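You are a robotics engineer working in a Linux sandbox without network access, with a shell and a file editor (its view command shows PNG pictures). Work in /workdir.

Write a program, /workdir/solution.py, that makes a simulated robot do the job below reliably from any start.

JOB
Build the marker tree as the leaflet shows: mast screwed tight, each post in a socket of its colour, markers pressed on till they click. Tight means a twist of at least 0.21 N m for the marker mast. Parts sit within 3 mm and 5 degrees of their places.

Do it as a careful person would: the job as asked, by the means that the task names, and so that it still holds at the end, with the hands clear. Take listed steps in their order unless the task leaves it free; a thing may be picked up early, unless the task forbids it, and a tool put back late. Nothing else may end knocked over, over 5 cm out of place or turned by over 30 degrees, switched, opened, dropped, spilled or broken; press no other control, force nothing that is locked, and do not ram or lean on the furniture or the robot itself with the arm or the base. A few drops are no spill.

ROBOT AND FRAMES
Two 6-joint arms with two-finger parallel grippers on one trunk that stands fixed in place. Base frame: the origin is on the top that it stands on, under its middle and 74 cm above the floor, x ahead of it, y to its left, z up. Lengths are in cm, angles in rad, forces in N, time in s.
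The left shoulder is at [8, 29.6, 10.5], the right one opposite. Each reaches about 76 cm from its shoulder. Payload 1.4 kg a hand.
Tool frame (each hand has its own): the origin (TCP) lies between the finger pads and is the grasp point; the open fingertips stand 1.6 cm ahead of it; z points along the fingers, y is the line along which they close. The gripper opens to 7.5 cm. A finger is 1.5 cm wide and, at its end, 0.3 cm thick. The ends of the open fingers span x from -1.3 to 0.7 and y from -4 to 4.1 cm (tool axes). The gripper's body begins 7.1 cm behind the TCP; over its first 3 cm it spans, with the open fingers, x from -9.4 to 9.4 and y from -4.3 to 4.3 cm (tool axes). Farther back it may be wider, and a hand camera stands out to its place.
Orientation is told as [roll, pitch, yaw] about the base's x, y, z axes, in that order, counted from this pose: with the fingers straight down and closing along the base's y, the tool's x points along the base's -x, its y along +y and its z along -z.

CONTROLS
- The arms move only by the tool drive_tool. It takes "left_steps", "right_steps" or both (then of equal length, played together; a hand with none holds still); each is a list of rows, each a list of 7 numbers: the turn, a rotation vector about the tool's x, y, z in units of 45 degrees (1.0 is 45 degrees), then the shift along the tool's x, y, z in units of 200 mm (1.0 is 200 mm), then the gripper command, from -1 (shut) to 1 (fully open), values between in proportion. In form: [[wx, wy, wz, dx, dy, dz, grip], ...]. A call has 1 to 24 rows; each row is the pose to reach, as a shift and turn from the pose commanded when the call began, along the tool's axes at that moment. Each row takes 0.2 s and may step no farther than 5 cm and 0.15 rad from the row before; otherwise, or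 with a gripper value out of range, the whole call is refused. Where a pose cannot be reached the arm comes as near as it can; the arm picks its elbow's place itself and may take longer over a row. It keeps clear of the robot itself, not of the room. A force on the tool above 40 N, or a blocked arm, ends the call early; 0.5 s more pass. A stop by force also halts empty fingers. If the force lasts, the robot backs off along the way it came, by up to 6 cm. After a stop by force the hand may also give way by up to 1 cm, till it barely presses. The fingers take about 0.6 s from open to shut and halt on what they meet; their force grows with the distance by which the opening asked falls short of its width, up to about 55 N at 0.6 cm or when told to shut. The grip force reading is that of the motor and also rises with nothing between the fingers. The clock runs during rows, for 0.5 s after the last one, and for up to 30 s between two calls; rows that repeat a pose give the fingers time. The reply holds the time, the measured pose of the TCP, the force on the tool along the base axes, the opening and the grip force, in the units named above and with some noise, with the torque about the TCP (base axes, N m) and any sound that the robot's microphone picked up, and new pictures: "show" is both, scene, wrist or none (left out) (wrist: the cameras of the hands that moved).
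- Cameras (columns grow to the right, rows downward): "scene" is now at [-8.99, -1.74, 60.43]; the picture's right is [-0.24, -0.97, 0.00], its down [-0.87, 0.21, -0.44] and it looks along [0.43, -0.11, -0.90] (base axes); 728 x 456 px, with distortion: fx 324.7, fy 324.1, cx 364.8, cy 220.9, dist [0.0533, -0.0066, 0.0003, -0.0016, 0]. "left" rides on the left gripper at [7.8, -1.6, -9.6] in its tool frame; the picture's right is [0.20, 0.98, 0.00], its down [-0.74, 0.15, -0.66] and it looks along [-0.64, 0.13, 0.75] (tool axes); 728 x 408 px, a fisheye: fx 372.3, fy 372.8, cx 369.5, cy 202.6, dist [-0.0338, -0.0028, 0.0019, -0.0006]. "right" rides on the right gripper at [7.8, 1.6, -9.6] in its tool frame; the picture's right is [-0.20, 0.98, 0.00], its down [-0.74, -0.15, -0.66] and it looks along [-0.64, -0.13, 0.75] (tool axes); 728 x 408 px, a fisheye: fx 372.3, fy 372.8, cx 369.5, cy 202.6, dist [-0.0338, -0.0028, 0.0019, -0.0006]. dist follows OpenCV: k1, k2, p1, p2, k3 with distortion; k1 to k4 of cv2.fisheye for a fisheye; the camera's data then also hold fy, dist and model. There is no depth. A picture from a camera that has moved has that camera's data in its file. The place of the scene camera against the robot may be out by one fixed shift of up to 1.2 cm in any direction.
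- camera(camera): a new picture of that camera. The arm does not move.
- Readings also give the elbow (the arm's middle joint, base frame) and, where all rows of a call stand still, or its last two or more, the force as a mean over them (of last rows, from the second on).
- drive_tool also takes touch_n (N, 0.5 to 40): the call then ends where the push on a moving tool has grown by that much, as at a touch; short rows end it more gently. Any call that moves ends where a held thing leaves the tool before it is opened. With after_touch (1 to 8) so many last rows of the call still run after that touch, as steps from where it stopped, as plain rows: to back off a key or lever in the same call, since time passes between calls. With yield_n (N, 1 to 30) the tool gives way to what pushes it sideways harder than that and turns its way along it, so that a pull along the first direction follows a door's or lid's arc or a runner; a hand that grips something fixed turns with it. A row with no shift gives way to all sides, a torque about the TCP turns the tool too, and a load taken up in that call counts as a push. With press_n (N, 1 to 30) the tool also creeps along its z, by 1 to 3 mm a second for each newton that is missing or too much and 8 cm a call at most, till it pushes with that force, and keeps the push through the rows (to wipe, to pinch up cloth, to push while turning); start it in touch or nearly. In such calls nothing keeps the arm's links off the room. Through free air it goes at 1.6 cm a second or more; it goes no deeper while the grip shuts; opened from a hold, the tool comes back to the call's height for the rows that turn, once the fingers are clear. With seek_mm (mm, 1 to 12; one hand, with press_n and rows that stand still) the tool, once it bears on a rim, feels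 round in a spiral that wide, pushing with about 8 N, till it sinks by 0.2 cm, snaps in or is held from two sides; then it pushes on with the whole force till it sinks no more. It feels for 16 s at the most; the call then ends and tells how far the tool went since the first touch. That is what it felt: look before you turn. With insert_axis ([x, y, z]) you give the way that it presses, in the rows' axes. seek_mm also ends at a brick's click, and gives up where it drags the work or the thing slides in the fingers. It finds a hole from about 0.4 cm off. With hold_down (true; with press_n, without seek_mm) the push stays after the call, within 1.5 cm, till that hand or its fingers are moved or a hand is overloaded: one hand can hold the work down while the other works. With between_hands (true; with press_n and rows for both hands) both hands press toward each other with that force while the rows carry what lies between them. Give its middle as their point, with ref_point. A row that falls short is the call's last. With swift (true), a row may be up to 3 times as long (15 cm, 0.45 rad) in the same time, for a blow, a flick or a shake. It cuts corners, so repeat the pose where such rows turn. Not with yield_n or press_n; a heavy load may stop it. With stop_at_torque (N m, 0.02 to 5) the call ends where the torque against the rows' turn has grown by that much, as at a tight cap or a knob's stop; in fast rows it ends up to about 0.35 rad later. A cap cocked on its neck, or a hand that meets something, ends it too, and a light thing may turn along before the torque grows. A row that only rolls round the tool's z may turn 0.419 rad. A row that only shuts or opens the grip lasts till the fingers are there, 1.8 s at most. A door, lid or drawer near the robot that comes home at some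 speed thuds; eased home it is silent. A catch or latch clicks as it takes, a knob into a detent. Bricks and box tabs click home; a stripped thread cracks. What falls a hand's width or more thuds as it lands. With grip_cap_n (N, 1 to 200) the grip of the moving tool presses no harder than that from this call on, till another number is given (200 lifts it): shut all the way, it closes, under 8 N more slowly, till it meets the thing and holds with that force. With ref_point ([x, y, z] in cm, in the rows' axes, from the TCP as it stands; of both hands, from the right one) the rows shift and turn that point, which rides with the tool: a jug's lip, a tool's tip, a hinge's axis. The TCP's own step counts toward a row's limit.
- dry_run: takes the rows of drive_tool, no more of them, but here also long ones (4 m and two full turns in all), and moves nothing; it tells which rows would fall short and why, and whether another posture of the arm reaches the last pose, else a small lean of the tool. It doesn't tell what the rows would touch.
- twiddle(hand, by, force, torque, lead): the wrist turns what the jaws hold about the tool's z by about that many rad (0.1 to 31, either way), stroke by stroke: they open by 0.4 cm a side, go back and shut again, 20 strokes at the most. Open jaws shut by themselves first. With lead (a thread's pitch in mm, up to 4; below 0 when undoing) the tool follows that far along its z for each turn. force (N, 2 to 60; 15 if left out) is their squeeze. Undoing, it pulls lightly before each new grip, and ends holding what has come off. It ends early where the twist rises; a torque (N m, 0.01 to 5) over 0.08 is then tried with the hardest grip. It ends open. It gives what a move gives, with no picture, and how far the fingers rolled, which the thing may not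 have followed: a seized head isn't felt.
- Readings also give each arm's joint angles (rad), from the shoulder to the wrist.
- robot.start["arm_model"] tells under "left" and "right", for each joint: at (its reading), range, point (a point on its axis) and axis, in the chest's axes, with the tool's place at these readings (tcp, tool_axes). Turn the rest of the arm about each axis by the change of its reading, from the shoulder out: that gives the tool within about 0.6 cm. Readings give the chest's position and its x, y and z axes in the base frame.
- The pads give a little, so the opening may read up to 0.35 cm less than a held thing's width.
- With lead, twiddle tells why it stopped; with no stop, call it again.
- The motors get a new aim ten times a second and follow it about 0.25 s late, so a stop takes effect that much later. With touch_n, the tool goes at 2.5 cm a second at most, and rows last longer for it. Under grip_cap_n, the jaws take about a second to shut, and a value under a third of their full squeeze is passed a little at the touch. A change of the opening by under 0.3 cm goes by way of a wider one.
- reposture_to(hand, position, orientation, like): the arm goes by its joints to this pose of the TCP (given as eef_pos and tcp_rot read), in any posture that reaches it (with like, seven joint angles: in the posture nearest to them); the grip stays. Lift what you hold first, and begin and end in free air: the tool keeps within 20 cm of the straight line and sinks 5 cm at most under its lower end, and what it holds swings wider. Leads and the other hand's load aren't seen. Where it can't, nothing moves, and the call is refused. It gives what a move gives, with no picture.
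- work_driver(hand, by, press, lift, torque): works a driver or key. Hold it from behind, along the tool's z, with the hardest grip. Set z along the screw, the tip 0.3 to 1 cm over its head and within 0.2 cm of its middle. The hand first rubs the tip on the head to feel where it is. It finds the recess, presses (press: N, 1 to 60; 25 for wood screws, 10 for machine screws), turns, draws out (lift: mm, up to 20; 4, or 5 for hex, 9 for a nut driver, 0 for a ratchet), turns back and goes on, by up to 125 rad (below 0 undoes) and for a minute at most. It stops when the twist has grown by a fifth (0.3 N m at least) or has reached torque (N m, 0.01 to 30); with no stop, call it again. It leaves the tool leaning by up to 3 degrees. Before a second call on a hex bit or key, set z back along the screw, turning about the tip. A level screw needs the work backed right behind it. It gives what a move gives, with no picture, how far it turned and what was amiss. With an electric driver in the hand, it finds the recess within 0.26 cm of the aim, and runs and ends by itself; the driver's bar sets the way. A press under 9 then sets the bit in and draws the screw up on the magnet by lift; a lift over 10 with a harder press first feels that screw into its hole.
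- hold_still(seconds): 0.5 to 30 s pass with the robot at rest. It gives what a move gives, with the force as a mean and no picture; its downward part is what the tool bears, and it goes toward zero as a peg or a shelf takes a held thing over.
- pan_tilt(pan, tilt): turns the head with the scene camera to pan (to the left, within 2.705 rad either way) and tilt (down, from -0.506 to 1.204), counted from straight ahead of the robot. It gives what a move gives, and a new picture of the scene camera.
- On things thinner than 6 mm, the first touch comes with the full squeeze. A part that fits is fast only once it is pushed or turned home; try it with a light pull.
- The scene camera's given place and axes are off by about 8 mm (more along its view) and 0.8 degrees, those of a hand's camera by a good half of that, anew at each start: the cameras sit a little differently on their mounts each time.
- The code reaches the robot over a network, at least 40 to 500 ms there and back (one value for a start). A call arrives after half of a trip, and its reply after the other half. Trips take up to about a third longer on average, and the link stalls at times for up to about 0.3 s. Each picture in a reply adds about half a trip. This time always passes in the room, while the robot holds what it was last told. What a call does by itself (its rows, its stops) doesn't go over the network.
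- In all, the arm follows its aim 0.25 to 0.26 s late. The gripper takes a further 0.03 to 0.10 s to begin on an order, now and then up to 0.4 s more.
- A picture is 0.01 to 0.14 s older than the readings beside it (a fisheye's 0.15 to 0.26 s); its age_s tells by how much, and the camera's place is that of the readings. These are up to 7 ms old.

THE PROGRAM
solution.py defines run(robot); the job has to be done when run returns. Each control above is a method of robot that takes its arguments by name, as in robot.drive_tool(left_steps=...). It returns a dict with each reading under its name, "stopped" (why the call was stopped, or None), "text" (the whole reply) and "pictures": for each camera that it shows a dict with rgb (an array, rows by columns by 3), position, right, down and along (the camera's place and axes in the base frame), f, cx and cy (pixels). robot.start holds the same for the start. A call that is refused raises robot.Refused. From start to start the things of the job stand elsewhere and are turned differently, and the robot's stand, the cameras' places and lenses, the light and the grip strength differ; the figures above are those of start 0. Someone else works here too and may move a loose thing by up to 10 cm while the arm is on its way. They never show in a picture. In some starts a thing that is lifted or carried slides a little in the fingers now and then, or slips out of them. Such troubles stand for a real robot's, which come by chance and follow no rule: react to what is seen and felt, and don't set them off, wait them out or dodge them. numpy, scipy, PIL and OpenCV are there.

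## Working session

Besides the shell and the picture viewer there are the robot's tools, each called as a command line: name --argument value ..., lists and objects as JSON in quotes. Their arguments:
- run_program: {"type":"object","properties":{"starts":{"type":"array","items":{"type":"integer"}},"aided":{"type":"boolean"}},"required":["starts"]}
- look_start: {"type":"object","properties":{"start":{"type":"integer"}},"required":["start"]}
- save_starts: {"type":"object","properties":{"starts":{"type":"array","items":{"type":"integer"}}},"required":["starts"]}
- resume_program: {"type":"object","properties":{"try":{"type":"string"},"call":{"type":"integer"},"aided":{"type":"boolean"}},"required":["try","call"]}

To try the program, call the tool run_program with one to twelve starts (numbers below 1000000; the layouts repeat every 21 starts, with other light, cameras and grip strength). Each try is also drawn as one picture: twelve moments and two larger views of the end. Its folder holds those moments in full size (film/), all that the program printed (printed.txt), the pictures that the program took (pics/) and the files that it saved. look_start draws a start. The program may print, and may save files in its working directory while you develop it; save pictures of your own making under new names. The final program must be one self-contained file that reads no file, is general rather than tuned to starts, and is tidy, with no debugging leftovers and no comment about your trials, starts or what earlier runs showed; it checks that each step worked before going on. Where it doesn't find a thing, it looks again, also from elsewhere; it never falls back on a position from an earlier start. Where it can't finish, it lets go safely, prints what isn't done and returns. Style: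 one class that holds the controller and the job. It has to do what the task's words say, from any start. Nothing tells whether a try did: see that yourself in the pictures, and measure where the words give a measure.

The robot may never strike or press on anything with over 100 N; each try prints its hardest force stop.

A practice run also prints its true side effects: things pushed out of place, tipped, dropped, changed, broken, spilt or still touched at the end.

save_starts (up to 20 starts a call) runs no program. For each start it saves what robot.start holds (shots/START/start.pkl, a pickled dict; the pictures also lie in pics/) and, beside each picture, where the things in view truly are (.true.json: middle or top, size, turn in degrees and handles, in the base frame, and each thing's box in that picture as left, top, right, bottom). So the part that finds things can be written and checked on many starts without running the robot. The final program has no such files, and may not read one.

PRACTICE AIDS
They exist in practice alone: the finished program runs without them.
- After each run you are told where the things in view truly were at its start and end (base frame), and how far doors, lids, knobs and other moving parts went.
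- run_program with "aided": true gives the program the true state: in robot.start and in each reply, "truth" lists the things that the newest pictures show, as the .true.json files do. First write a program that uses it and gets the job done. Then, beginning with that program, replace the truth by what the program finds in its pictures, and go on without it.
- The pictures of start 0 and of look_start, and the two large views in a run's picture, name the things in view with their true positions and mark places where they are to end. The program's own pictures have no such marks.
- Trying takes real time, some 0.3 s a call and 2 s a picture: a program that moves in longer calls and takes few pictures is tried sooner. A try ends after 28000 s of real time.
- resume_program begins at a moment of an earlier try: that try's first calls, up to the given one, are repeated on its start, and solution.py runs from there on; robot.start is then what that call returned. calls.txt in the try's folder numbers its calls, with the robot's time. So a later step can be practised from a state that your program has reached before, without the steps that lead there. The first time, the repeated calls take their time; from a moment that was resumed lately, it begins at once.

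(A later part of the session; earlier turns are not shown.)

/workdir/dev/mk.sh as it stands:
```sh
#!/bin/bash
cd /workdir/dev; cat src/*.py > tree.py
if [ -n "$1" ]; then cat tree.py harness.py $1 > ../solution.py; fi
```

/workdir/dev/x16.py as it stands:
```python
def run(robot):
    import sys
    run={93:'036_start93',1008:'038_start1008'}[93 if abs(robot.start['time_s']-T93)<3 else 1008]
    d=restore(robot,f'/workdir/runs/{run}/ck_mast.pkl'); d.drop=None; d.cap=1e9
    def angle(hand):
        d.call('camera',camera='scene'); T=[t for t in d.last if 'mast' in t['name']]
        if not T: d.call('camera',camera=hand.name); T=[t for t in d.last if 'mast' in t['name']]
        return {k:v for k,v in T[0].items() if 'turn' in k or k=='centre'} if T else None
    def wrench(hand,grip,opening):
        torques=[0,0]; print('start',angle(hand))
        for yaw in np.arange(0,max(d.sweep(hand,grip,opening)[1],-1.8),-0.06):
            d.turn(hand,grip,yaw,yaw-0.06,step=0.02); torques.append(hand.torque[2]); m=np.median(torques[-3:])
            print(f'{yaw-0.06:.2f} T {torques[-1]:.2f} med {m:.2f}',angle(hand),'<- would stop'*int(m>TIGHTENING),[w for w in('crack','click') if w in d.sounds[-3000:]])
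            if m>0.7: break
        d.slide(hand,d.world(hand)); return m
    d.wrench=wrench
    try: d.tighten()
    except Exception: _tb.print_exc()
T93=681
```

resume_program --try "038_start1008" --call 209 --aided true

```text
start 1008: the program ran to its end; ended at 537 s after 4 calls; force stops 0; side effects: none; picture: runs/040_start1008/film.png
truly, at the start (base frame, cm): marker spider middle [31.8, -9.6, 1.0], turned -13.0 degrees; clamp collar middle [13.0, 17.6, 0.5], turned 51.0 degrees; red post middle [42.2, -29.5, 3.5], turned -45.0 degrees; blue post middle [56.1, -43.4, 5.6], turned -45.0 degrees; yellow post middle [49.2, -36.5, 4.5], turned -45.0 degrees; red post middle [52.6, -39.9, 3.5], turned -45.0 degrees; blue post middle [45.7, -33.0, 5.6], turned -45.0 degrees; yellow post middle [59.6, -46.8, 4.5], turned -45.0 degrees; marker mast middle [-6.3, 5.3, 5.4], turned 177.0 degrees; small marker middle [40.3, -22.9, 1.0], turned -103.0 degrees; small marker middle [51.9, -14.1, 1.0], turned -179.0 degrees; small marker middle [26.5, -24.8, 1.0], turned -142.0 degrees; small marker middle [29.0, -31.1, 1.0], turned 56.0 degrees; small marker middle [62.2, -30.2, 1.0], turned 127.0 degrees; small marker middle [27.0, -36.4, 1.0], turned -41.0 degrees; large marker middle [17.6, 1.7, 1.5], turned -28.0 degrees
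truly, at the end (base frame, cm): marker spider middle [32.0, -22.3, 3.4], turned -45.0 degrees; clamp collar middle [31.3, -21.7, 4.0], turned -61.0 degrees; red post middle [42.2, -29.5, 3.5], turned -45.0 degrees; blue post middle [56.1, -43.4, 5.6], turned -45.0 degrees; yellow post middle [49.2, -36.5, 4.5], turned -45.0 degrees; red post middle [52.6, -39.9, 3.5], turned -45.0 degrees; blue post middle [45.7, -33.0, 5.6], turned -45.0 degrees; marker mast middle [31.3, -21.7, 9.8], turned -67.0 degrees; small marker middle [40.3, -22.9, 1.0], turned -103.0 degrees; small marker middle [51.9, -14.1, 1.0], turned -179.0 degrees; small marker middle [29.0, -31.1, 1.0], turned 56.0 degrees; small marker middle [62.2, -30.2, 1.0], turned 127.0 degrees; small marker middle [27.0, -36.4, 1.0], turned -41.0 degrees; large marker middle [17.6, 1.7, 1.5], turned -28.0 degrees; leaflet middle [61.3, -4.3, 13.3], turned -44.0 degrees
Traceback (most recent call last):
  File "solution.py", line 2326, in run
    try: d.tighten()
         ~~~~~~~~~^^
  File "solution.py", line 2293, in g
    r=f(s,*a,**k)
  File "solution.py", line 2053, in tighten
    self.grasp(hand, mast, how, grips[way, yaw])
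    ~~~~~~~~~~^^^^^^^^^^^^^^^^^^^^^^^^^^^^^^^^^^
  File "solution.py", line 2293, in g
    r=f(s,*a,**k)
  File "solution.py", line 1706, in grasp
    self.approach(hand, part, how.opening, grip)
    ~~~~~~~~~~~~~^^^^^^^^^^^^^^^^^^^^^^^^^^^^^^^
  File "solution.py", line 1694, in approach
    view = self.look(hand)
  File "solution.py", line 1396, in look
    return self.see(self.picture(hand.name))
                    ~~~~~~~~~~~~^^^^^^^^^^^
  File "solution.py", line 767, in picture
    return self.view_of(name, self.call("camera", camera=name)["pictures"][name])
           ~~~~~~~~~~~~^^^^^^^^^^^^^^^^^^^^^^^^^^^^^^^^^^^^^^^^^^^^^^^^^^^^^^^^^^
  File "solution.py", line 2199, in view_of
    _pk.dump((d,name,p),open(f'v/{s.npic}.pkl','wb')); return v
    ~~~~~~~~^^^^^^^^^^^^^^^^^^^^^^^^^^^^^^^^^^^^^^^^^
AttributeError: Can't get local object 'run.<locals>.wrench'
```

```bash
cd /workdir/dev; sed -i 's/    d.wrench=wrench/    Dev.wrench=staticmethod(wrench)/' x16.py; ./mk.sh x16.py
```

```text
(no output)
```

resume_program --try "036_start93" --call 229 --aided true

```text
start 93: the program ran to its end; ended at 768 s after 75 calls; force stops 0; side effects: none; picture: runs/041_start93/film.png
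truly, at the start (base frame, cm): marker spider middle [27.2, 2.8, 1.0], turned -1.0 degrees; clamp collar middle [16.3, 27.1, 0.5], turned 122.0 degrees; red post middle [29.0, -30.7, 3.5], turned -90.0 degrees; blue post middle [29.0, -50.3, 5.6], turned -90.0 degrees; yellow post middle [29.0, -40.5, 4.5], turned -90.0 degrees; red post middle [29.0, -45.4, 3.5], turned -90.0 degrees; blue post middle [29.0, -35.6, 5.6], turned -90.0 degrees; yellow post middle [29.0, -55.2, 4.5], turned -90.0 degrees; marker mast middle [5.2, 6.8, 5.4], turned 171.0 degrees; small marker middle [34.8, -22.0, 1.0], turned -68.0 degrees; small marker middle [39.6, -38.3, 1.0], turned 64.0 degrees; small marker middle [16.5, -54.3, 0.9], turned 88.0 degrees; small marker middle [39.6, -47.8, 1.0], turned 105.0 degrees; small marker middle [8.3, -12.5, 1.0], turned -2.0 degrees; small marker middle [36.3, -30.3, 1.0], turned -113.0 degrees; large marker middle [28.8, 19.7, 1.5], turned -50.0 degrees
truly, at the end (base frame, cm): marker spider middle [26.8, -18.4, 3.3], turned -90.0 degrees; clamp collar middle [26.8, -17.5, 4.0], turned -100.0 degrees; red post middle [29.0, -30.7, 3.5], turned -90.0 degrees; blue post middle [29.0, -50.3, 5.6], turned -90.0 degrees; yellow post middle [29.0, -40.5, 4.5], turned -90.0 degrees; red post middle [29.0, -45.4, 3.5], turned -90.0 degrees; blue post middle [29.0, -35.6, 5.6], turned -90.0 degrees; yellow post middle [29.0, -55.2, 4.5], turned -90.0 degrees; marker mast middle [26.8, -17.5, 9.8], turned -160.0 degrees; small marker middle [34.8, -22.0, 1.0], turned -68.0 degrees; small marker middle [39.6, -38.3, 1.0], turned 64.0 degrees; small marker middle [16.5, -54.3, 0.9], turned 88.0 degrees; small marker middle [39.6, -47.8, 1.0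], turned 105.0 degrees; small marker middle [8.3, -12.5, 1.0], turned -2.0 degrees; small marker middle [36.3, -30.3, 1.0], turned -113.0 degrees; large marker middle [28.8, 19.7, 1.5], turned -50.0 degrees
start {'centre': [26.8, -17.5, 9.8]}
-0.06 T 0.17 med 0.00 {'centre': [26.8, -17.5, 9.8]}  []
-0.12 T 0.20 med 0.17 {'centre': [26.8, -17.5, 9.8]}  []
-0.18 T 0.18 med 0.18 {'centre': [26.8, -17.5, 9.8]}  []
-0.24 T 0.28 med 0.20 {'centre': [26.8, -17.5, 9.8]}  []
-0.30 T 0.34 med 0.28 {'centre': [26.8, -17.5, 9.8]}  []
-0.36 T 0.37 med 0.34 {'centre': [26.8, -17.5, 9.8]}  []
-0.42 T 0.35 med 0.35 {'centre': [26.8, -17.5, 9.8]}  []
-0.48 T 0.45 med 0.37 {'centre': [26.8, -17.5, 9.8]}  []
-0.54 T 0.62 med 0.45 {'centre': [26.8, -17.5, 9.8]} <- would stop []
-0.60 T 0.45 med 0.45 {'centre': [26.8, -17.5, 9.8]} <- would stop []
-0.66 T 0.46 med 0.46 {'centre': [26.8, -17.5, 9.8]} <- would stop []
-0.72 T 0.34 med 0.45 {'centre': [26.8, -17.5, 9.8]} <- would stop []
-0.78 T 0.26 med 0.34 {'centre': [26.8, -17.5, 9.8]}  []
-0.84 T 0.19 med 0.26 {'centre': [26.8, -17.5, 9.8]}  []
-0.90 T 0.32 med 0.26 {'centre': [26.8, -17.5, 9.8]}  []
-0.96 T 0.53 med 0.32 {'centre': [26.8, -17.5, 9.8]}  []
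-1.02 T 0.61 med 0.53 {'centre': [26.8, -17.5, 9.8]} <- would stop []
-1.08 T 0.68 med 0.61 {'centre': [26.8, -17.5, 9.8]} <- would stop []
-1.14 T 1.08 med 0.68 {'centre': [26.8, -17.5, 9.8]} <- would stop []
-1.20 T 0.58 med 0.68 {'centre': [26.8, -17.5, 9.8]} <- would stop []
-1.26 T 0.57 med 0.58 {'centre': [26.8, -17.5, 9.8]} <- would stop []
-1.32 T 0.44 med 0.57 {'centre': [26.8, -17.5, 9.8]} <- would stop []
-1.38 T 0.41 med 0.44 {'centre': [26.8, -17.5, 9.8]} <- would stop []
-1.44 T 0.30 med 0.41 {'centre': [26.8, -17.5, 9.8]}  []
-1.50 T 0.30 med 0.30 {'centre': [26.8, -17.5, 9.8]}  []
-1.56 T 0.44 med 0.30 {'centre': [26.8, -17.5, 9.8]}  []
-1.62 T 0.65 med 0.44 {'centre': [26.8, -17.5, 9.8]} <- would stop []
-1.68 T 0.68 med 0.65 {'centre': [26.8, -17.5, 9.8]} <- would stop []
-1.74 T 0.85 med 0.68 {'centre': [26.8, -17.5, 9.8]} <- would stop []
-1.80 T 0.81 med 0.81 {'centre': [26.8, -17.5, 9.8]} <- would stop []
```

resume_program --try "038_start1008" --call 209 --aided true

```text
start 1008: the program ran to its end; ended at 578 s after 46 calls; force stops 0; side effects: none; picture: runs/042_start1008/film.png
truly, at the start (base frame, cm): marker spider middle [31.8, -9.6, 1.0], turned -13.0 degrees; clamp collar middle [13.0, 17.6, 0.5], turned 51.0 degrees; red post middle [42.2, -29.5, 3.5], turned -45.0 degrees; blue post middle [56.1, -43.4, 5.6], turned -45.0 degrees; yellow post middle [49.2, -36.5, 4.5], turned -45.0 degrees; red post middle [52.6, -39.9, 3.5], turned -45.0 degrees; blue post middle [45.7, -33.0, 5.6], turned -45.0 degrees; yellow post middle [59.6, -46.8, 4.5], turned -45.0 degrees; marker mast middle [-6.3, 5.3, 5.4], turned 177.0 degrees; small marker middle [40.3, -22.9, 1.0], turned -103.0 degrees; small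 marker middle [51.9, -14.1, 1.0], turned -179.0 degrees; small marker middle [26.5, -24.8, 1.0], turned -142.0 degrees; small marker middle [29.0, -31.1, 1.0], turned 56.0 degrees; small marker middle [62.2, -30.2, 1.0], turned 127.0 degrees; small marker middle [27.0, -36.4, 1.0], turned -41.0 degrees; large marker middle [17.6, 1.7, 1.5], turned -28.0 degrees
truly, at the end (base frame, cm): marker spider middle [32.0, -22.3, 3.3], turned -45.0 degrees; clamp collar middle [31.3, -21.7, 4.0], turned -61.0 degrees; red post middle [42.2, -29.5, 3.5], turned -45.0 degrees; blue post middle [56.1, -43.4, 5.6], turned -45.0 degrees; yellow post middle [49.2, -36.5, 4.5], turned -45.0 degrees; red post middle [52.6, -39.9, 3.5], turned -45.0 degrees; blue post middle [45.7, -33.0, 5.6], turned -45.0 degrees; yellow post middle [59.6, -46.8, 4.5], turned -45.0 degrees; marker mast middle [31.3, -21.7, 9.8], turned -94.0 degrees; small marker middle [40.3, -22.9, 1.0], turned -103.0 degrees; small marker middle [51.9, -14.1, 1.0], turned -179.0 degrees; small marker middle [29.5, -47.7, 1.0], turned 141.0 degrees; small marker middle [29.0, -31.1, 1.0], turned 56.0 degrees; small marker middle [62.2, -30.2, 1.0], turned 127.0 degrees; small marker middle [27.0, -36.4, 1.0], turned -41.0 degrees; large marker middle [17.6, 1.7, 1.5], turned -28.0 degrees
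start {'centre': [31.3, -21.7, 9.8]}
-0.06 T 0.16 med 0.00 {'centre': [31.3, -21.7, 9.8]}  []
-0.12 T 0.25 med 0.16 {'centre': [31.3, -21.7, 9.8]}  []
-0.18 T 0.27 med 0.25 {'centre': [31.3, -21.7, 9.8]}  []
-0.24 T 0.32 med 0.27 {'centre': [31.3, -21.7, 9.8]}  []
-0.30 T 0.31 med 0.31 {'centre': [31.3, -21.7, 9.8]}  []
-0.36 T 0.70 med 0.32 {'centre': [31.3, -21.7, 9.8]}  []
-0.42 T 0.59 med 0.59 {'centre': [31.3, -21.7, 9.8]} <- would stop []
-0.48 T 0.49 med 0.59 {'centre': [31.3, -21.7, 9.8]} <- would stop []
-0.54 T 0.55 med 0.55 {'centre': [31.3, -21.7, 9.8]} <- would stop []
-0.60 T 0.43 med 0.49 {'centre': [31.3, -21.7, 9.8]} <- would stop []
-0.66 T 0.58 med 0.55 {'centre': [31.3, -21.7, 9.8]} <- would stop []
-0.72 T 0.45 med 0.45 {'centre': [31.3, -21.7, 9.8]} <- would stop []
-0.78 T 0.43 med 0.45 {'centre': [31.3, -21.7, 9.8]} <- would stop []
-0.84 T 0.50 med 0.45 {'centre': [31.3, -21.7, 9.8]} <- would stop []
-0.90 T 0.56 med 0.50 {'centre': [31.3, -21.7, 9.8]} <- would stop []
-0.96 T 0.76 med 0.56 {'centre': [31.3, -21.7, 9.8]} <- would stop []
-1.02 T 0.98 med 0.76 {'centre': [31.3, -21.7, 9.8]} <- would stop []
```

```bash
cd /workdir/dev; ./mk.sh; cp tree.py ../solution.py; cd ..; grep -n -E "open\(|pickle|truth|import |print\(" solution.py; grep -c "^class " solution.py; wc -l solution.py; md5sum solution.py
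```

```text
7:from contextlib import suppress
8:from types import SimpleNamespace as Record
10:import cv2
11:import numpy as np
12:from scipy.linalg import block_diag
13:from scipy.spatial.distance import cdist
14:from scipy.spatial.transform import Rotation
2150:                print(f"The {hand.name} hand isn't clear: {error}.")
2166:            print("The marker tree is built.")
2168:            print(f"Stopped: {error}. Not done:", ", ".join(part.name for part in self.parts if part not in done))
1
2173 solution.py
be860418f6effaf76130ec5f3b774847  solution.py
```

run_program --starts '[1019,1020,1021,1022,1023,1024,1025,1026,1027,1028]'

```text
start 1019: the program ran to its end; ended at 1297 s after 472 calls; force stops 0; side effects: none; picture: runs/043_start1019/film.png
truly, at the start (base frame, cm): marker spider middle [22.7, -18.7, 1.0], turned 78.0 degrees; clamp collar middle [24.1, 5.5, 0.5], turned -86.0 degrees; red post middle [42.2, -29.5, 3.5], turned -45.0 degrees; blue post middle [56.1, -43.4, 5.6], turned -45.0 degrees; yellow post middle [49.2, -36.5, 4.5], turned -45.0 degrees; red post middle [52.6, -39.9, 3.5], turned -45.0 degrees; blue post middle [45.7, -33.0, 5.6], turned -45.0 degrees; yellow post middle [59.6, -46.8, 4.5], turned -45.0 degrees; marker mast middle [4.3, 13.6, 5.4], turned 64.0 degrees; small marker middle [40.4, -21.8, 1.0], turned 66.0 degrees; small marker middle [34.6, -52.1, 1.0], turned 127.0 degrees; small marker middle [69.6, -33.8, 1.0], turned 6.0 degrees; small marker middle [68.2, -43.7, 1.0], turned 54.0 degrees; small marker middle [33.5, -6.4, 1.0], turned -8.0 degrees; small marker middle [46.8, -19.2, 1.0], turned 1.0 degrees; large marker middle [3.6, -13.4, 1.5], turned -27.0 degrees
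truly, at the end (base frame, cm): marker spider middle [32.0, -22.3, 3.3], turned -45.0 degrees; clamp collar middle [31.3, -21.7, 4.0], turned -118.0 degrees; red post middle [37.2, -27.7, 5.6], turned -70.0 degrees; blue post middle [23.5, -23.5, 7.8], turned -43.0 degrees; yellow post middle [33.6, -14.3, 6.6], turned 0.0 degrees; red post middle [26.4, -17.3, 5.7], turned 4.0 degrees; blue post middle [37.1, -20.0, 7.7], turned 50.0 degrees; yellow post middle [30.0, -27.3, 6.7], turned -81.0 degrees; marker mast middle [31.3, -21.7, 9.8], turned -145.0 degrees; small marker middle [37.2, -27.7, 8.7], turned 123.0 degrees; small marker middle [30.0, -27.3, 10.7], turned 161.0 degrees; small marker middle [37.1, -20.0, 12.9], turned 5.0 degrees; small marker middle [23.5, -23.5, 12.9], turned 60.0 degrees; small marker middle [26.4, -17.3, 8.7], turned -11.0 degrees; small marker middle [33.6, -14.3, 10.7], turned 60.0 degrees; large marker middle [31.3, -21.7, 16.0], turned -173.0 degrees
The marker tree is built.

start 1020: the program ran to its end; ended at 1274 s after 520 calls; force stops 0; side effects: none; picture: runs/043_start1020/film.png
truly, at the start (base frame, cm): marker spider middle [34.3, 30.1, 1.0], turned -90.0 degrees; clamp collar middle [40.7, 43.7, 0.5], turned 57.0 degrees; red post middle [29.0, -0.7, 3.5], turned -90.0 degrees; blue post middle [29.0, -20.3, 5.6], turned -90.0 degrees; yellow post middle [29.0, -10.5, 4.5], turned -90.0 degrees; red post middle [29.0, -15.4, 3.5], turned -90.0 degrees; blue post middle [29.0, -5.6, 5.6], turned -90.0 degrees; yellow post middle [29.0, -25.2, 4.5], turned -90.0 degrees; marker mast middle [26.2, 50.5, 5.4], turned 61.0 degrees; small marker middle [39.2, -14.0, 1.0], turned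 66.0 degrees; small marker middle [36.6, -19.6, 1.0], turned -50.0 degrees; small marker middle [12.6, 11.3, 1.0], turned 56.0 degrees; small marker middle [11.6, 0.2, 1.0], turned 11.0 degrees; small marker middle [15.3, -23.4, 1.0], turned -63.0 degrees; small marker middle [34.4, 13.5, 1.0], turned -126.0 degrees; large marker middle [10.9, 49.8, 1.5], turned 18.0 degrees
truly, at the end (base frame, cm): marker spider middle [26.8, 11.6, 3.3], turned -90.0 degrees; clamp collar middle [26.8, 12.6, 4.0], turned -3.0 degrees; red post middle [26.8, 4.1, 5.6], turned -114.0 degrees; blue post middle [20.0, 16.7, 7.8], turned -34.0 degrees; yellow post middle [33.6, 16.2, 6.6], turned -44.0 degrees; red post middle [26.4, 19.1, 5.7], turned -30.0 degrees; blue post middle [32.1, 9.7, 7.7], turned -70.0 degrees; yellow post middle [21.9, 9.4, 6.7], turned 15.0 degrees; marker mast middle [26.8, 12.5, 9.8], turned -49.0 degrees; small marker middle [21.9, 9.4, 10.7], turned 105.0 degrees; small marker middle [32.1, 9.7, 12.9], turned -15.0 degrees; small marker middle [26.4, 19.1, 8.7], turned 79.0 degrees; small marker middle [33.6, 16.2, 10.7], turned 56.0 degrees; small marker middle [20.0, 16.7, 12.9], turned -28.0 degrees; small marker middle [26.8, 4.1, 8.7], turned -156.0 degrees; large marker middle [26.8, 12.5, 16.0], turned -128.0 degrees
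The marker tree is built.

start 1021: the program ran to its end; ended at 1274 s after 491 calls; force stops 0; side effects: none; picture: runs/043_start1021/film.png
truly, at the start (base frame, cm): marker spider middle [24.1, -8.3, 1.0], turned -58.0 degrees; clamp collar middle [9.0, -14.5, 0.5], turned -50.0 degrees; red post middle [42.2, -29.5, 3.5], turned -45.0 degrees; blue post middle [56.1, -43.4, 5.6], turned -45.0 degrees; yellow post middle [49.2, -36.5, 4.5], turned -45.0 degrees; red post middle [52.6, -39.9, 3.5], turned -45.0 degrees; blue post middle [45.7, -33.0, 5.6], turned -45.0 degrees; yellow post middle [59.6, -46.8, 4.5], turned -45.0 degrees; marker mast middle [15.2, 12.6, 5.4], turned 81.0 degrees; small marker middle [43.7, -18.1, 1.0], turned -52.0 degrees; small marker middle [57.9, -35.1, 1.0], turned -104.0 degrees; small marker middle [70.8, -40.1, 1.0], turned -37.0 degrees; small marker middle [41.7, -13.6, 1.0], turned 59.0 degrees; small marker middle [18.1, -20.8, 1.0], turned 150.0 degrees; small marker middle [60.5, -57.4, 1.0], turned 49.0 degrees; large marker middle [24.8, -32.1, 1.5], turned -43.0 degrees
truly, at the end (base frame, cm): marker spider middle [32.0, -22.3, 3.3], turned -45.0 degrees; clamp collar middle [31.3, -21.7, 4.0], turned -85.0 degrees; red post middle [37.2, -27.6, 5.6], turned 4.0 degrees; blue post middle [23.5, -23.5, 7.8], turned -42.0 degrees; yellow post middle [33.6, -14.3, 6.6], turned -1.0 degrees; red post middle [26.4, -17.3, 5.7], turned 5.0 degrees; blue post middle [37.0, -19.9, 7.7], turned -105.0 degrees; yellow post middle [30.0, -27.4, 6.7], turned -81.0 degrees; marker mast middle [31.3, -21.7, 9.8], turned 104.0 degrees; small marker middle [37.2, -27.6, 8.7], turned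 -93.0 degrees; small marker middle [30.0, -27.4, 10.7], turned -98.0 degrees; small marker middle [37.0, -19.9, 12.9], turned -24.0 degrees; small marker middle [26.4, -17.3, 8.7], turned 103.0 degrees; small marker middle [33.6, -14.3, 10.7], turned 67.0 degrees; small marker middle [23.5, -23.5, 12.9], turned 57.0 degrees; large marker middle [31.3, -21.7, 16.0], turned 10.0 degrees
The marker tree is built.

start 1022: the program ran to its end; ended at 1222 s after 531 calls; force stops 0; side effects: none; picture: runs/043_start1022/film.png
truly, at the start (base frame, cm): marker spider middle [19.4, -7.7, 1.0], turned -39.0 degrees; clamp collar middle [14.8, -31.9, 0.5], turned -120.0 degrees; red post middle [42.2, -29.5, 3.5], turned -45.0 degrees; blue post middle [56.1, -43.4, 5.6], turned -45.0 degrees; yellow post middle [49.2, -36.5, 4.5], turned -45.0 degrees; red post middle [52.6, -39.9, 3.5], turned -45.0 degrees; blue post middle [45.7, -33.0, 5.6], turned -45.0 degrees; yellow post middle [59.6, -46.8, 4.5], turned -45.0 degrees; marker mast middle [36.4, -13.1, 5.4], turned 28.0 degrees; small marker middle [54.9, -28.8, 1.0], turned 115.0 degrees; small marker middle [40.1, -54.9, 1.0], turned 35.0 degrees; small marker middle [62.1, -42.4, 1.0], turned 146.0 degrees; small marker middle [56.5, -34.3, 1.0], turned 85.0 degrees; small marker middle [37.9, -27.9, 1.0], turned 109.0 degrees; small marker middle [66.0, -37.5, 1.0], turned 52.0 degrees; large marker middle [1.5, -11.7, 1.5], turned 177.0 degrees
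truly, at the end (base frame, cm): marker spider middle [32.0, -22.3, 3.3], turned -45.0 degrees; clamp collar middle [31.4, -21.7, 4.0], turned -125.0 degrees; red post middle [37.2, -27.7, 5.6], turned 5.0 degrees; blue post middle [23.5, -23.5, 7.8], turned -41.0 degrees; yellow post middle [33.6, -14.2, 6.6], turned 0.0 degrees; red post middle [26.4, -17.3, 5.7], turned 4.0 degrees; blue post middle [37.0, -20.0, 7.7], turned -100.0 degrees; yellow post middle [30.0, -27.4, 6.7], turned -85.0 degrees; marker mast middle [31.3, -21.7, 9.8], turned -48.0 degrees; small marker middle [26.4, -17.3, 8.7], turned 150.0 degrees; small marker middle [30.0, -27.4, 10.7], turned 81.0 degrees; small marker middle [37.0, -20.0, 12.9], turned 167.0 degrees; small marker middle [33.6, -14.2, 10.7], turned 119.0 degrees; small marker middle [37.2, -27.7, 8.7], turned 141.0 degrees; small marker middle [23.5, -23.5, 12.9], turned 37.0 degrees; large marker middle [31.3, -21.7, 16.0], turned 119.0 degrees
The marker tree is built.

start 1023: the program ran to its end; ended at 1488 s after 562 calls; force stops 0; side effects: none; picture: runs/043_start1023/film.png
truly, at the start (base frame, cm): marker spider middle [31.3, 39.3, 1.0], turned 108.0 degrees; clamp collar middle [49.5, 24.3, 0.5], turned 25.0 degrees; red post middle [20.0, 7.2, 3.5], turned -135.0 degrees; blue post middle [6.1, -6.6, 5.6], turned -135.0 degrees; yellow post middle [13.0, 0.3, 4.5], turned -135.0 degrees; red post middle [9.6, -3.1, 3.5], turned -135.0 degrees; blue post middle [16.5, 3.8, 5.6], turned -135.0 degrees; yellow post middle [2.7, -10.1, 4.5], turned -135.0 degrees; small marker middle [20.6, 18.0, 1.0], turned 25.0 degrees; small marker middle [23.1, 24.8, 1.0], turned 152.0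 degrees; small marker middle [15.2, 17.2, 1.0], turned 93.0 degrees; small marker middle [18.0, 27.5, 1.0], turned 39.0 degrees; small marker middle [28.6, 9.6, 1.0], turned -159.0 degrees; large marker middle [60.6, 32.2, 1.5], turned 43.0 degrees; leaflet middle [54.4, -1.9, 13.3], turned -150.0 degrees
truly, at the end (base frame, cm): marker spider middle [27.2, 17.5, 3.3], turned -135.0 degrees; clamp collar middle [27.8, 18.2, 4.0], turned -2.0 degrees; red post middle [21.8, 12.3, 5.7], turned -140.0 degrees; blue post middle [26.0, 26.0, 7.8], turned -5.0 degrees; yellow post middle [35.2, 15.9, 6.7], turned -80.0 degrees; red post middle [32.2, 23.1, 5.7], turned -46.0 degrees; blue post middle [29.5, 12.4, 7.8], turned -160.0 degrees; yellow post middle [22.1, 19.5, 6.7], turned -105.0 degrees; marker mast middle [27.8, 18.2, 9.8], turned 83.0 degrees; small marker middle [21.8, 12.3, 8.7], turned 55.0 degrees; small marker middle [26.0, 26.0, 12.9], turned 129.0 degrees; small marker middle [32.2, 23.1, 8.7], turned 122.0 degrees; small marker middle [22.1, 19.5, 10.7], turned 167.0 degrees; small marker middle [29.5, 12.4, 12.9], turned -29.0 degrees; small marker middle [35.2, 15.9, 10.7], turned -160.0 degrees; large marker middle [27.8, 18.2, 16.0], turned 18.0 degrees
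The marker tree is built.

start 1024: the program ran to its end; ended at 1224 s after 500 calls; force stops 0; side effects: none; picture: runs/043_start1024/film.png
truly, at the start (base frame, cm): marker spider middle [27.3, -6.0, 1.0], turned 157.0 degrees; clamp collar middle [10.0, -18.8, 0.5], turned -95.0 degrees; red post middle [24.0, -35.7, 3.5], turned -90.0 degrees; blue post middle [24.0, -55.3, 5.6], turned -90.0 degrees; yellow post middle [24.0, -45.5, 4.5], turned -90.0 degrees; red post middle [24.0, -50.4, 3.5], turned -90.0 degrees; blue post middle [24.0, -40.6, 5.6], turned -90.0 degrees; yellow post middle [24.0, -60.2, 4.5], turned -90.0 degrees; marker mast middle [12.8, -0.5, 5.4], turned -153.0 degrees; small marker middle [18.8, -46.1, 1.6], turned 133.0 degrees; small marker middle [30.5, -20.5, 1.0], turned -127.0 degrees; small marker middle [30.9, -29.9, 1.0], turned -159.0 degrees; small marker middle [12.0, -66.7, 1.0], turned 30.0 degrees; small marker middle [36.7, -52.8, 1.0], turned -169.0 degrees; large marker middle [14.5, 12.9, 1.5], turned -73.0 degrees; leaflet middle [53.7, -33.9, 13.3], turned -84.0 degrees
truly, at the end (base frame, cm): marker spider middle [21.8, -23.4, 3.3], turned -90.0 degrees; clamp collar middle [21.8, -22.6, 4.0], turned 141.0 degrees; red post middle [21.8, -30.9, 5.7], turned -165.0 degrees; blue post middle [15.0, -18.3, 7.7], turned -21.0 degrees; yellow post middle [28.7, -18.9, 6.7], turned -21.0 degrees; red post middle [21.4, -15.9, 5.6], turned -25.0 degrees; blue post middle [27.1, -25.4, 7.8], turned -70.0 degrees; yellow post middle [16.8, -25.6, 6.6], turned -55.0 degrees; marker mast middle [21.8, -22.5, 9.8], turned 119.0 degrees; small marker middle [16.8, -25.6, 10.7],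 turned -150.0 degrees; small marker middle [21.4, -15.9, 8.7], turned -51.0 degrees; small marker middle [21.8, -30.9, 8.7], turned -162.0 degrees; small marker middle [28.7, -18.9, 10.7], turned -130.0 degrees; small marker middle [15.0, -18.3, 12.9], turned 161.0 degrees; small marker middle [27.1, -25.4, 12.9], turned -123.0 degrees; large marker middle [21.8, -22.5, 16.0], turned -110.0 degrees
The marker tree is built.

start 1025: the program ran to its end; ended at 1358 s after 516 calls; force stops 0; side effects: none; picture: runs/043_start1025/film.png
truly, at the start (base frame, cm): marker spider middle [13.5, -14.2, 1.0], turned 153.0 degrees; clamp collar middle [26.2, 8.6, 0.5], turned 45.0 degrees; red post middle [42.2, -29.5, 3.5], turned -45.0 degrees; blue post middle [56.1, -43.4, 5.6], turned -45.0 degrees; yellow post middle [49.2, -36.5, 4.5], turned -45.0 degrees; red post middle [52.6, -39.9, 3.5], turned -45.0 degrees; blue post middle [45.7, -33.0, 5.6], turned -45.0 degrees; yellow post middle [59.6, -46.8, 4.5], turned -45.0 degrees; marker mast middle [40.9, -6.1, 5.4], turned -135.0 degrees; small marker middle [44.9, -37.6, 1.6], turned -122.0 degrees; small marker middle [39.3, -21.4, 1.0], turned 75.0 degrees; small marker middle [39.3, -42.6, 1.0], turned 135.0 degrees; small marker middle [19.3, -40.0, 1.0], turned -115.0 degrees; small marker middle [43.3, -46.5, 1.0], turned -78.0 degrees; small marker middle [22.5, -27.9, 1.0], turned 114.0 degrees; large marker middle [15.9, 3.1, 1.5], turned 153.0 degrees
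truly, at the end (base frame, cm): marker spider middle [32.0, -22.3, 3.3], turned -45.0 degrees; clamp collar middle [31.3, -21.7, 4.0], turned 12.0 degrees; red post middle [37.2, -27.7, 5.6], turned -65.0 degrees; blue post middle [23.5, -23.5, 7.8], turned -36.0 degrees; yellow post middle [33.6, -14.3, 6.6], turned 5.0 degrees; red post middle [26.4, -17.3, 5.7], turned 10.0 degrees; blue post middle [37.0, -20.0, 7.7], turned 44.0 degrees; yellow post middle [30.0, -27.4, 6.7], turned -81.0 degrees; marker mast middle [31.3, -21.7, 9.8], turned 85.0 degrees; small marker middle [33.6, -14.3, 10.7], turned -73.0 degrees; small marker middle [37.2, -27.7, 8.7], turned 33.0 degrees; small marker middle [37.0, -20.0, 12.9], turned 175.0 degrees; small marker middle [30.0, -27.4, 10.7], turned -41.0 degrees; small marker middle [23.5, -23.5, 12.9], turned 85.0 degrees; small marker middle [26.4, -17.3, 8.7], turned 106.0 degrees; large marker middle [31.3, -21.7, 16.0], turned 114.0 degrees
The marker tree is built.

start 1026: the program ran to its end; ended at 1287 s after 521 calls; force stops 0; side effects: none; picture: runs/043_start1026/film.png
truly, at the start (base frame, cm): marker spider middle [16.8, -8.2, 1.0], turned 70.0 degrees; clamp collar middle [34.7, 3.6, 0.5], turned 56.0 degrees; red post middle [29.0, -30.7, 3.5], turned -90.0 degrees; blue post middle [29.0, -50.3, 5.6], turned -90.0 degrees; yellow post middle [29.0, -40.5, 4.5], turned -90.0 degrees; red post middle [29.0, -45.4, 3.5], turned -90.0 degrees; blue post middle [29.0, -35.6, 5.6], turned -90.0 degrees; yellow post middle [29.0, -55.2, 4.5], turned -90.0 degrees; marker mast middle [2.8, 11.4, 5.4], turned -73.0 degrees; small marker middle [34.0, -19.4, 1.0], turned -120.0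 degrees; small marker middle [37.6, -61.2, 1.0], turned -32.0 degrees; small marker middle [38.5, -12.4, 1.0], turned 54.0 degrees; small marker middle [17.1, -21.7, 1.0], turned 60.0 degrees; small marker middle [11.5, -24.0, 1.0], turned 118.0 degrees; small marker middle [24.7, -49.0, 1.6], turned -30.0 degrees; large marker middle [18.9, 24.1, 1.5], turned 47.0 degrees
truly, at the end (base frame, cm): marker spider middle [26.8, -18.4, 3.3], turned -90.0 degrees; clamp collar middle [26.8, -17.6, 4.0], turned 36.0 degrees; red post middle [26.8, -25.9, 5.7], turned -85.0 degrees; blue post middle [20.0, -13.3, 7.7], turned -21.0 degrees; yellow post middle [33.7, -13.9, 6.7], turned -20.0 degrees; red post middle [26.4, -10.9, 5.6], turned -40.0 degrees; blue post middle [32.1, -20.3, 7.8], turned -5.0 degrees; yellow post middle [21.8, -20.6, 6.6], turned -69.0 degrees; marker mast middle [26.8, -17.5, 9.8], turned -82.0 degrees; small marker middle [26.8, -25.9, 8.7], turned -130.0 degrees; small marker middle [20.0, -13.3, 12.9], turned 58.0 degrees; small marker middle [33.7, -13.9, 10.7], turned 101.0 degrees; small marker middle [26.4, -10.9, 8.7], turned 45.0 degrees; small marker middle [21.8, -20.6, 10.7], turned -145.0 degrees; small marker middle [32.1, -20.3, 12.9], turned -9.0 degrees; large marker middle [26.8, -17.5, 16.0], turned 1.0 degrees
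The marker tree is built.

start 1027: the program ran to its end; ended at 1388 s after 489 calls; force stops 0; side effects: none; picture: runs/043_start1027/film.png
truly, at the start (base frame, cm): marker spider middle [31.9, -9.4, 1.0], turned 99.0 degrees; clamp collar middle [16.0, 0.0, 0.5], turned 93.0 degrees; red post middle [24.0, -35.7, 3.5], turned -90.0 degrees; blue post middle [24.0, -55.3, 5.6], turned -90.0 degrees; yellow post middle [24.0, -45.5, 4.5], turned -90.0 degrees; red post middle [24.0, -50.4, 3.5], turned -90.0 degrees; blue post middle [24.0, -40.6, 5.6], turned -90.0 degrees; yellow post middle [24.0, -60.2, 4.5], turned -90.0 degrees; marker mast middle [7.4, -11.5, 5.4], turned -178.0 degrees; small marker middle [32.0, -48.9, 1.0], turned -6.0 degrees; small marker middle [23.6, -29.2, 1.0], turned -124.0 degrees; small marker middle [20.4, -60.2, 1.6], turned -145.0 degrees; small marker middle [33.8, -32.1, 1.0], turned 90.0 degrees; small marker middle [20.3, -41.7, 1.6], turned 144.0 degrees; small marker middle [12.1, -54.6, 1.0], turned -35.0 degrees; large marker middle [18.1, 18.1, 1.5], turned -161.0 degrees
truly, at the end (base frame, cm): marker spider middle [21.8, -23.4, 3.3], turned -90.0 degrees; clamp collar middle [21.8, -22.6, 4.0], turned 13.0 degrees; red post middle [21.8, -30.9, 5.7], turned -160.0 degrees; blue post middle [15.0, -18.2, 7.8], turned -27.0 degrees; yellow post middle [28.7, -18.8, 6.7], turned -21.0 degrees; red post middle [21.5, -15.9, 5.7], turned -28.0 degrees; blue post middle [27.1, -25.3, 7.8], turned -155.0 degrees; yellow post middle [16.8, -25.6, 6.7], turned -71.0 degrees; marker mast middle [21.8, -22.5, 9.8], turned 87.0 degrees; small marker middle [16.8, -25.6, 10.7], turned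 29.0 degrees; small marker middle [21.8, -30.9, 8.7], turned -115.0 degrees; small marker middle [15.0, -18.2, 12.9], turned -60.0 degrees; small marker middle [21.5, -15.9, 8.7], turned 112.0 degrees; small marker middle [28.7, -18.8, 10.7], turned 169.0 degrees; small marker middle [27.1, -25.3, 12.9], turned 76.0 degrees; large marker middle [21.8, -22.5, 16.0], turned 151.0 degrees
The marker tree is built.

start 1028: the program ran to its end; ended at 1171 s after 516 calls; force stops 0; side effects: none; picture: runs/043_start1028/film.png
truly, at the start (base frame, cm): marker spider middle [30.3, 38.8, 1.0], turned 171.0 degrees; clamp collar middle [42.5, 26.6, 0.5], turned -148.0 degrees; red post middle [20.0, 7.2, 3.5], turned -135.0 degrees; blue post middle [6.1, -6.6, 5.6], turned -135.0 degrees; yellow post middle [13.0, 0.3, 4.5], turned -135.0 degrees; red post middle [9.6, -3.1, 3.5], turned -135.0 degrees; blue post middle [16.5, 3.8, 5.6], turned -135.0 degrees; yellow post middle [2.7, -10.1, 4.5], turned -135.0 degrees; marker mast middle [65.7, 41.7, 5.4], turned 83.0 degrees; small marker middle [17.8, 18.2, 1.0], turned -155.0 degrees; small marker middle [23.3, -1.3, 1.0], turned 85.0 degrees; small marker middle [32.5, 12.2, 1.0], turned 42.0 degrees; small marker middle [12.3, 9.0, 1.6], turned 16.0 degrees; small marker middle [34.8, 21.5, 1.0], turned 88.0 degrees; small marker middle [-0.2, -20.0, 1.0], turned -138.0 degrees; large marker middle [52.7, 22.8, 1.5], turned 44.0 degrees
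truly, at the end (base frame, cm): marker spider middle [27.2, 17.5, 3.3], turned -136.0 degrees; clamp collar middle [27.8, 18.2, 4.0], turned 179.0 degrees; red post middle [21.8, 12.4, 5.7], turned -135.0 degrees; blue post middle [26.1, 26.0, 7.8], turned -5.0 degrees; yellow post middle [35.2, 15.8, 6.7], turned -31.0 degrees; red post middle [32.3, 23.0, 5.7], turned -46.0 degrees; blue post middle [29.5, 12.4, 7.8], turned -155.0 degrees; yellow post middle [22.1, 19.6, 6.7], turned -121.0 degrees; marker mast middle [27.8, 18.2, 9.8], turned 10.0 degrees; small marker middle [35.2, 15.8, 10.7], turned 169.0 degrees; small marker middle [29.5, 12.4, 12.9], turned 103.0 degrees; small marker middle [21.8, 12.4, 8.7], turned 26.0 degrees; small marker middle [22.1, 19.6, 10.7], turned 79.0 degrees; small marker middle [32.3, 23.0, 8.7], turned 90.0 degrees; small marker middle [26.1, 26.0, 12.9], turned -44.0 degrees; large marker middle [27.8, 18.2, 16.0], turned 24.0 degrees
The marker tree is built.
```

```bash
cd /workdir; md5sum solution.py; ls runs | tail -3; ls runs/043_start1023; for r in runs/043_*; do echo "$r pan_tilt at: $(grep pan_tilt $r/calls.txt | awk '{printf "%ss ", $2}') | reposture at: $(grep reposture $r/calls.txt | awk '{printf "%ss ", $2}') | $(awk '{print $4}' $r/calls.txt | sort | uniq -c | tr '\n' ' ' | tr -s ' ')"; done; grep -v -E "^[0-9]+ [0-9.]+ s [a-z_]+$" runs/043_*/calls.txt | head
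```

```text
be860418f6effaf76130ec5f3b774847  solution.py
043_start1026
043_start1027
043_start1028
calls.txt
film
film.png
pics
printed.txt
solution.py
runs/043_start1019 pan_tilt at: 9.7s 15.4s 18.3s  | reposture at: 1.2s 4.3s 487.3s  |  119 camera 347 drive_tool 3 pan_tilt 3 reposture_to 
runs/043_start1020 pan_tilt at: 7.9s 13.1s 15.9s 84.8s  | reposture at: 1.0s 4.2s 424.5s  |  122 camera 391 drive_tool 4 pan_tilt 3 reposture_to 
runs/043_start1021 pan_tilt at: 9.6s 15.2s 17.9s  | reposture at: 1.1s 4.6s 403.1s  |  119 camera 366 drive_tool 3 pan_tilt 3 reposture_to 
runs/043_start1022 pan_tilt at: 8.9s 14.0s 16.4s  | reposture at: 1.0s 3.9s 499.4s  |  131 camera 394 drive_tool 3 pan_tilt 3 reposture_to 
runs/043_start1023 pan_tilt at: 8.9s 14.3s 17.5s  | reposture at: 1.1s 4.7s 552.1s  |  136 camera 420 drive_tool 3 pan_tilt 3 reposture_to 
runs/043_start1024 pan_tilt at: 8.1s 12.9s 15.4s 88.3s  | reposture at: 1.0s 4.2s 484.5s 730.6s  |  125 camera 367 drive_tool 4 pan_tilt 4 reposture_to 
runs/043_start1025 pan_tilt at: 10.0s 15.4s 18.1s  | reposture at: 1.1s 4.7s 445.5s  |  130 camera 380 drive_tool 3 pan_tilt 3 reposture_to 
runs/043_start1026 pan_tilt at: 9.2s 14.4s 17.2s  | reposture at: 1.1s 4.3s 476.9s  |  128 camera 387 drive_tool 3 pan_tilt 3 reposture_to 
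runs/043_start1027 pan_tilt at: 9.7s 15.3s 18.3s 96.7s  | reposture at: 1.2s 5.2s 537.0s  |  122 camera 360 drive_tool 4 pan_tilt 3 reposture_to 
runs/043_start1028 pan_tilt at: 7.5s 12.6s 15.0s  | reposture at: 0.9s 3.9s 453.4s  |  130 camera 380 drive_tool 3 pan_tilt 3 reposture_to 
```

View /workdir/runs/043_start1023/film.png

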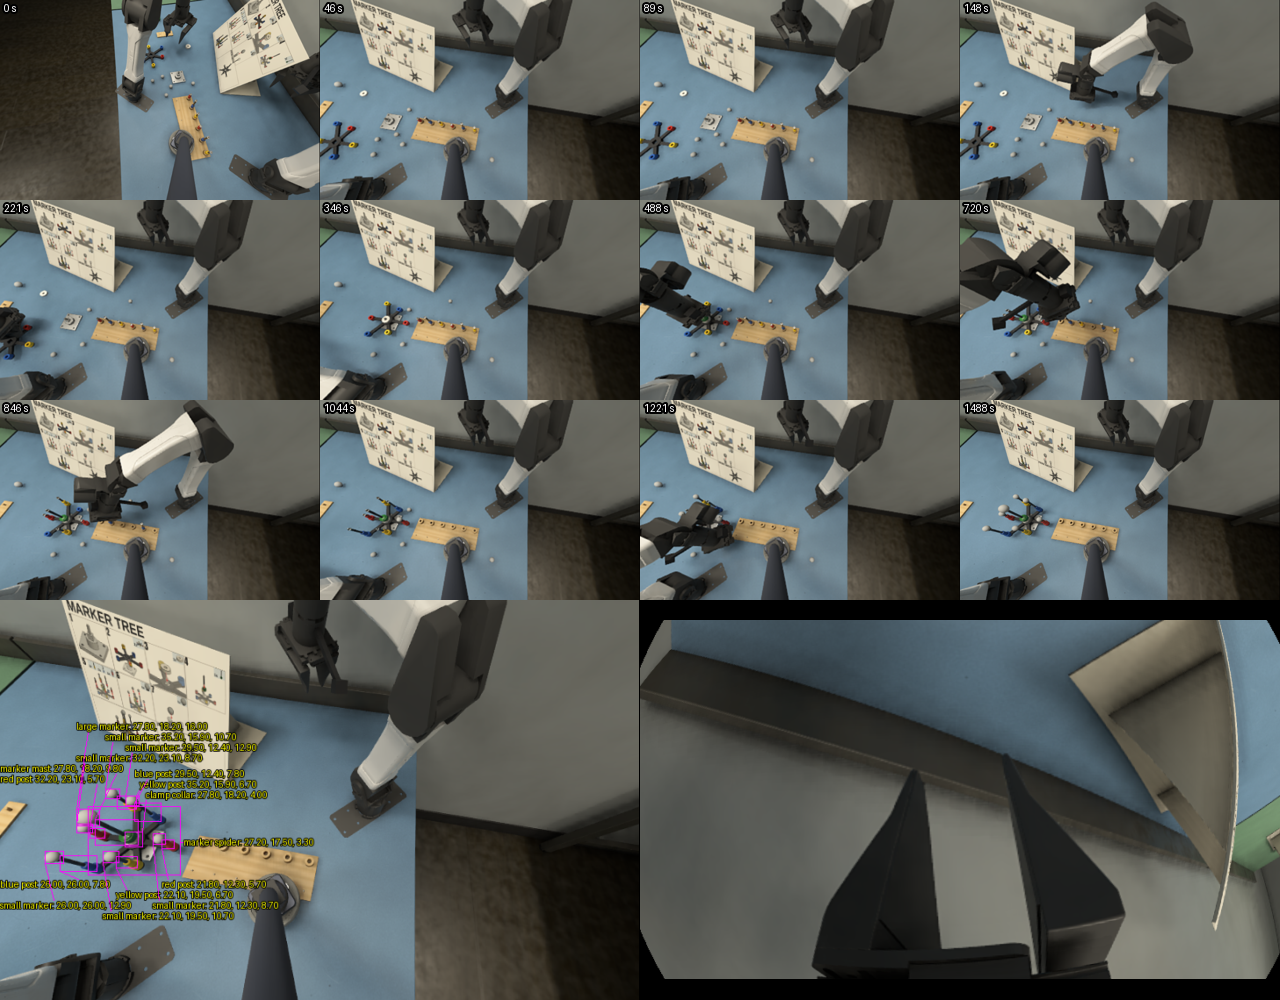

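```bash
cd /workdir && md5sum solution.py dev/tree.py && python3 -m py_compile solution.py && echo compiled && grep -c '' solution.py && grep -n '^class \|^def ' solution.py && grep -n 'open(\|np\.load\|pickle\|imread\|truth' solution.py | head
```

```text
be860418f6effaf76130ec5f3b774847  solution.py
be860418f6effaf76130ec5f3b774847  dev/tree.py
compiled
2173
22:def frame(position=(0, 0, 0), turn=(0, 0, 0)):
33:def spin(angle, axis=UP):
37:def lift(height):
41:def twist(pose):
47:def inverse(pose):
51:def apply(pose, points):
55:def adjoint(pose):
61:def norm(vectors):
65:def unit(vectors):
69:def swing(source, target):
76:def tilt(pose):
80:def ease(count):
95:def links(side, q):
105:def joint_axes(side):
109:def joint_twists(side, q):
116:def solve_arm(side, tool):
134:def error_terms(q):
142:def joint_room(q):
153:def cylinder(material, radius, low, high, x=0.0, y=0.0):
158:def ball(material, radius, centre):
162:def prism(material, bottom, top, pose=np.eye(4)):
172:def box(material, x0, x1, y0, y1, low, high, pose=np.eye(4)):
176:def chain(start, end, count):
181:def beads_of(solid):
195:def shape(*solids):
202:def underside(form, poses):
215:def distance(solid, points):
226:def first_hit(solid, eye, rays):
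244:def outline(solid, eye, step):
290:def spider_shape():
299:def pin_solids(length):
304:def post_shape(colour):
331:def ring(radius, height, count=12):
335:def grid(xs, ys, zs):
339:def border(x0, x1, y0, y1):
343:def coloured(places, heights):
386:def spare_holds(form):
419:def finger_shape(width):
428:def finger_beads(width):
437:def hand_beads(side, width):
464:def contrast(first, second):
479:def project(lens, points):
495:def unproject(lens, pixels):
503:def in_picture(lens, points, border=6):
509:def pixel_values(image, pixels):
516:def balanced(rgb):
525:def hues(image):
541:def nearest_edges(image, pixels, normals, contrasts, reach):
559:class TreeBuilder:
2172:def run(robot):
```

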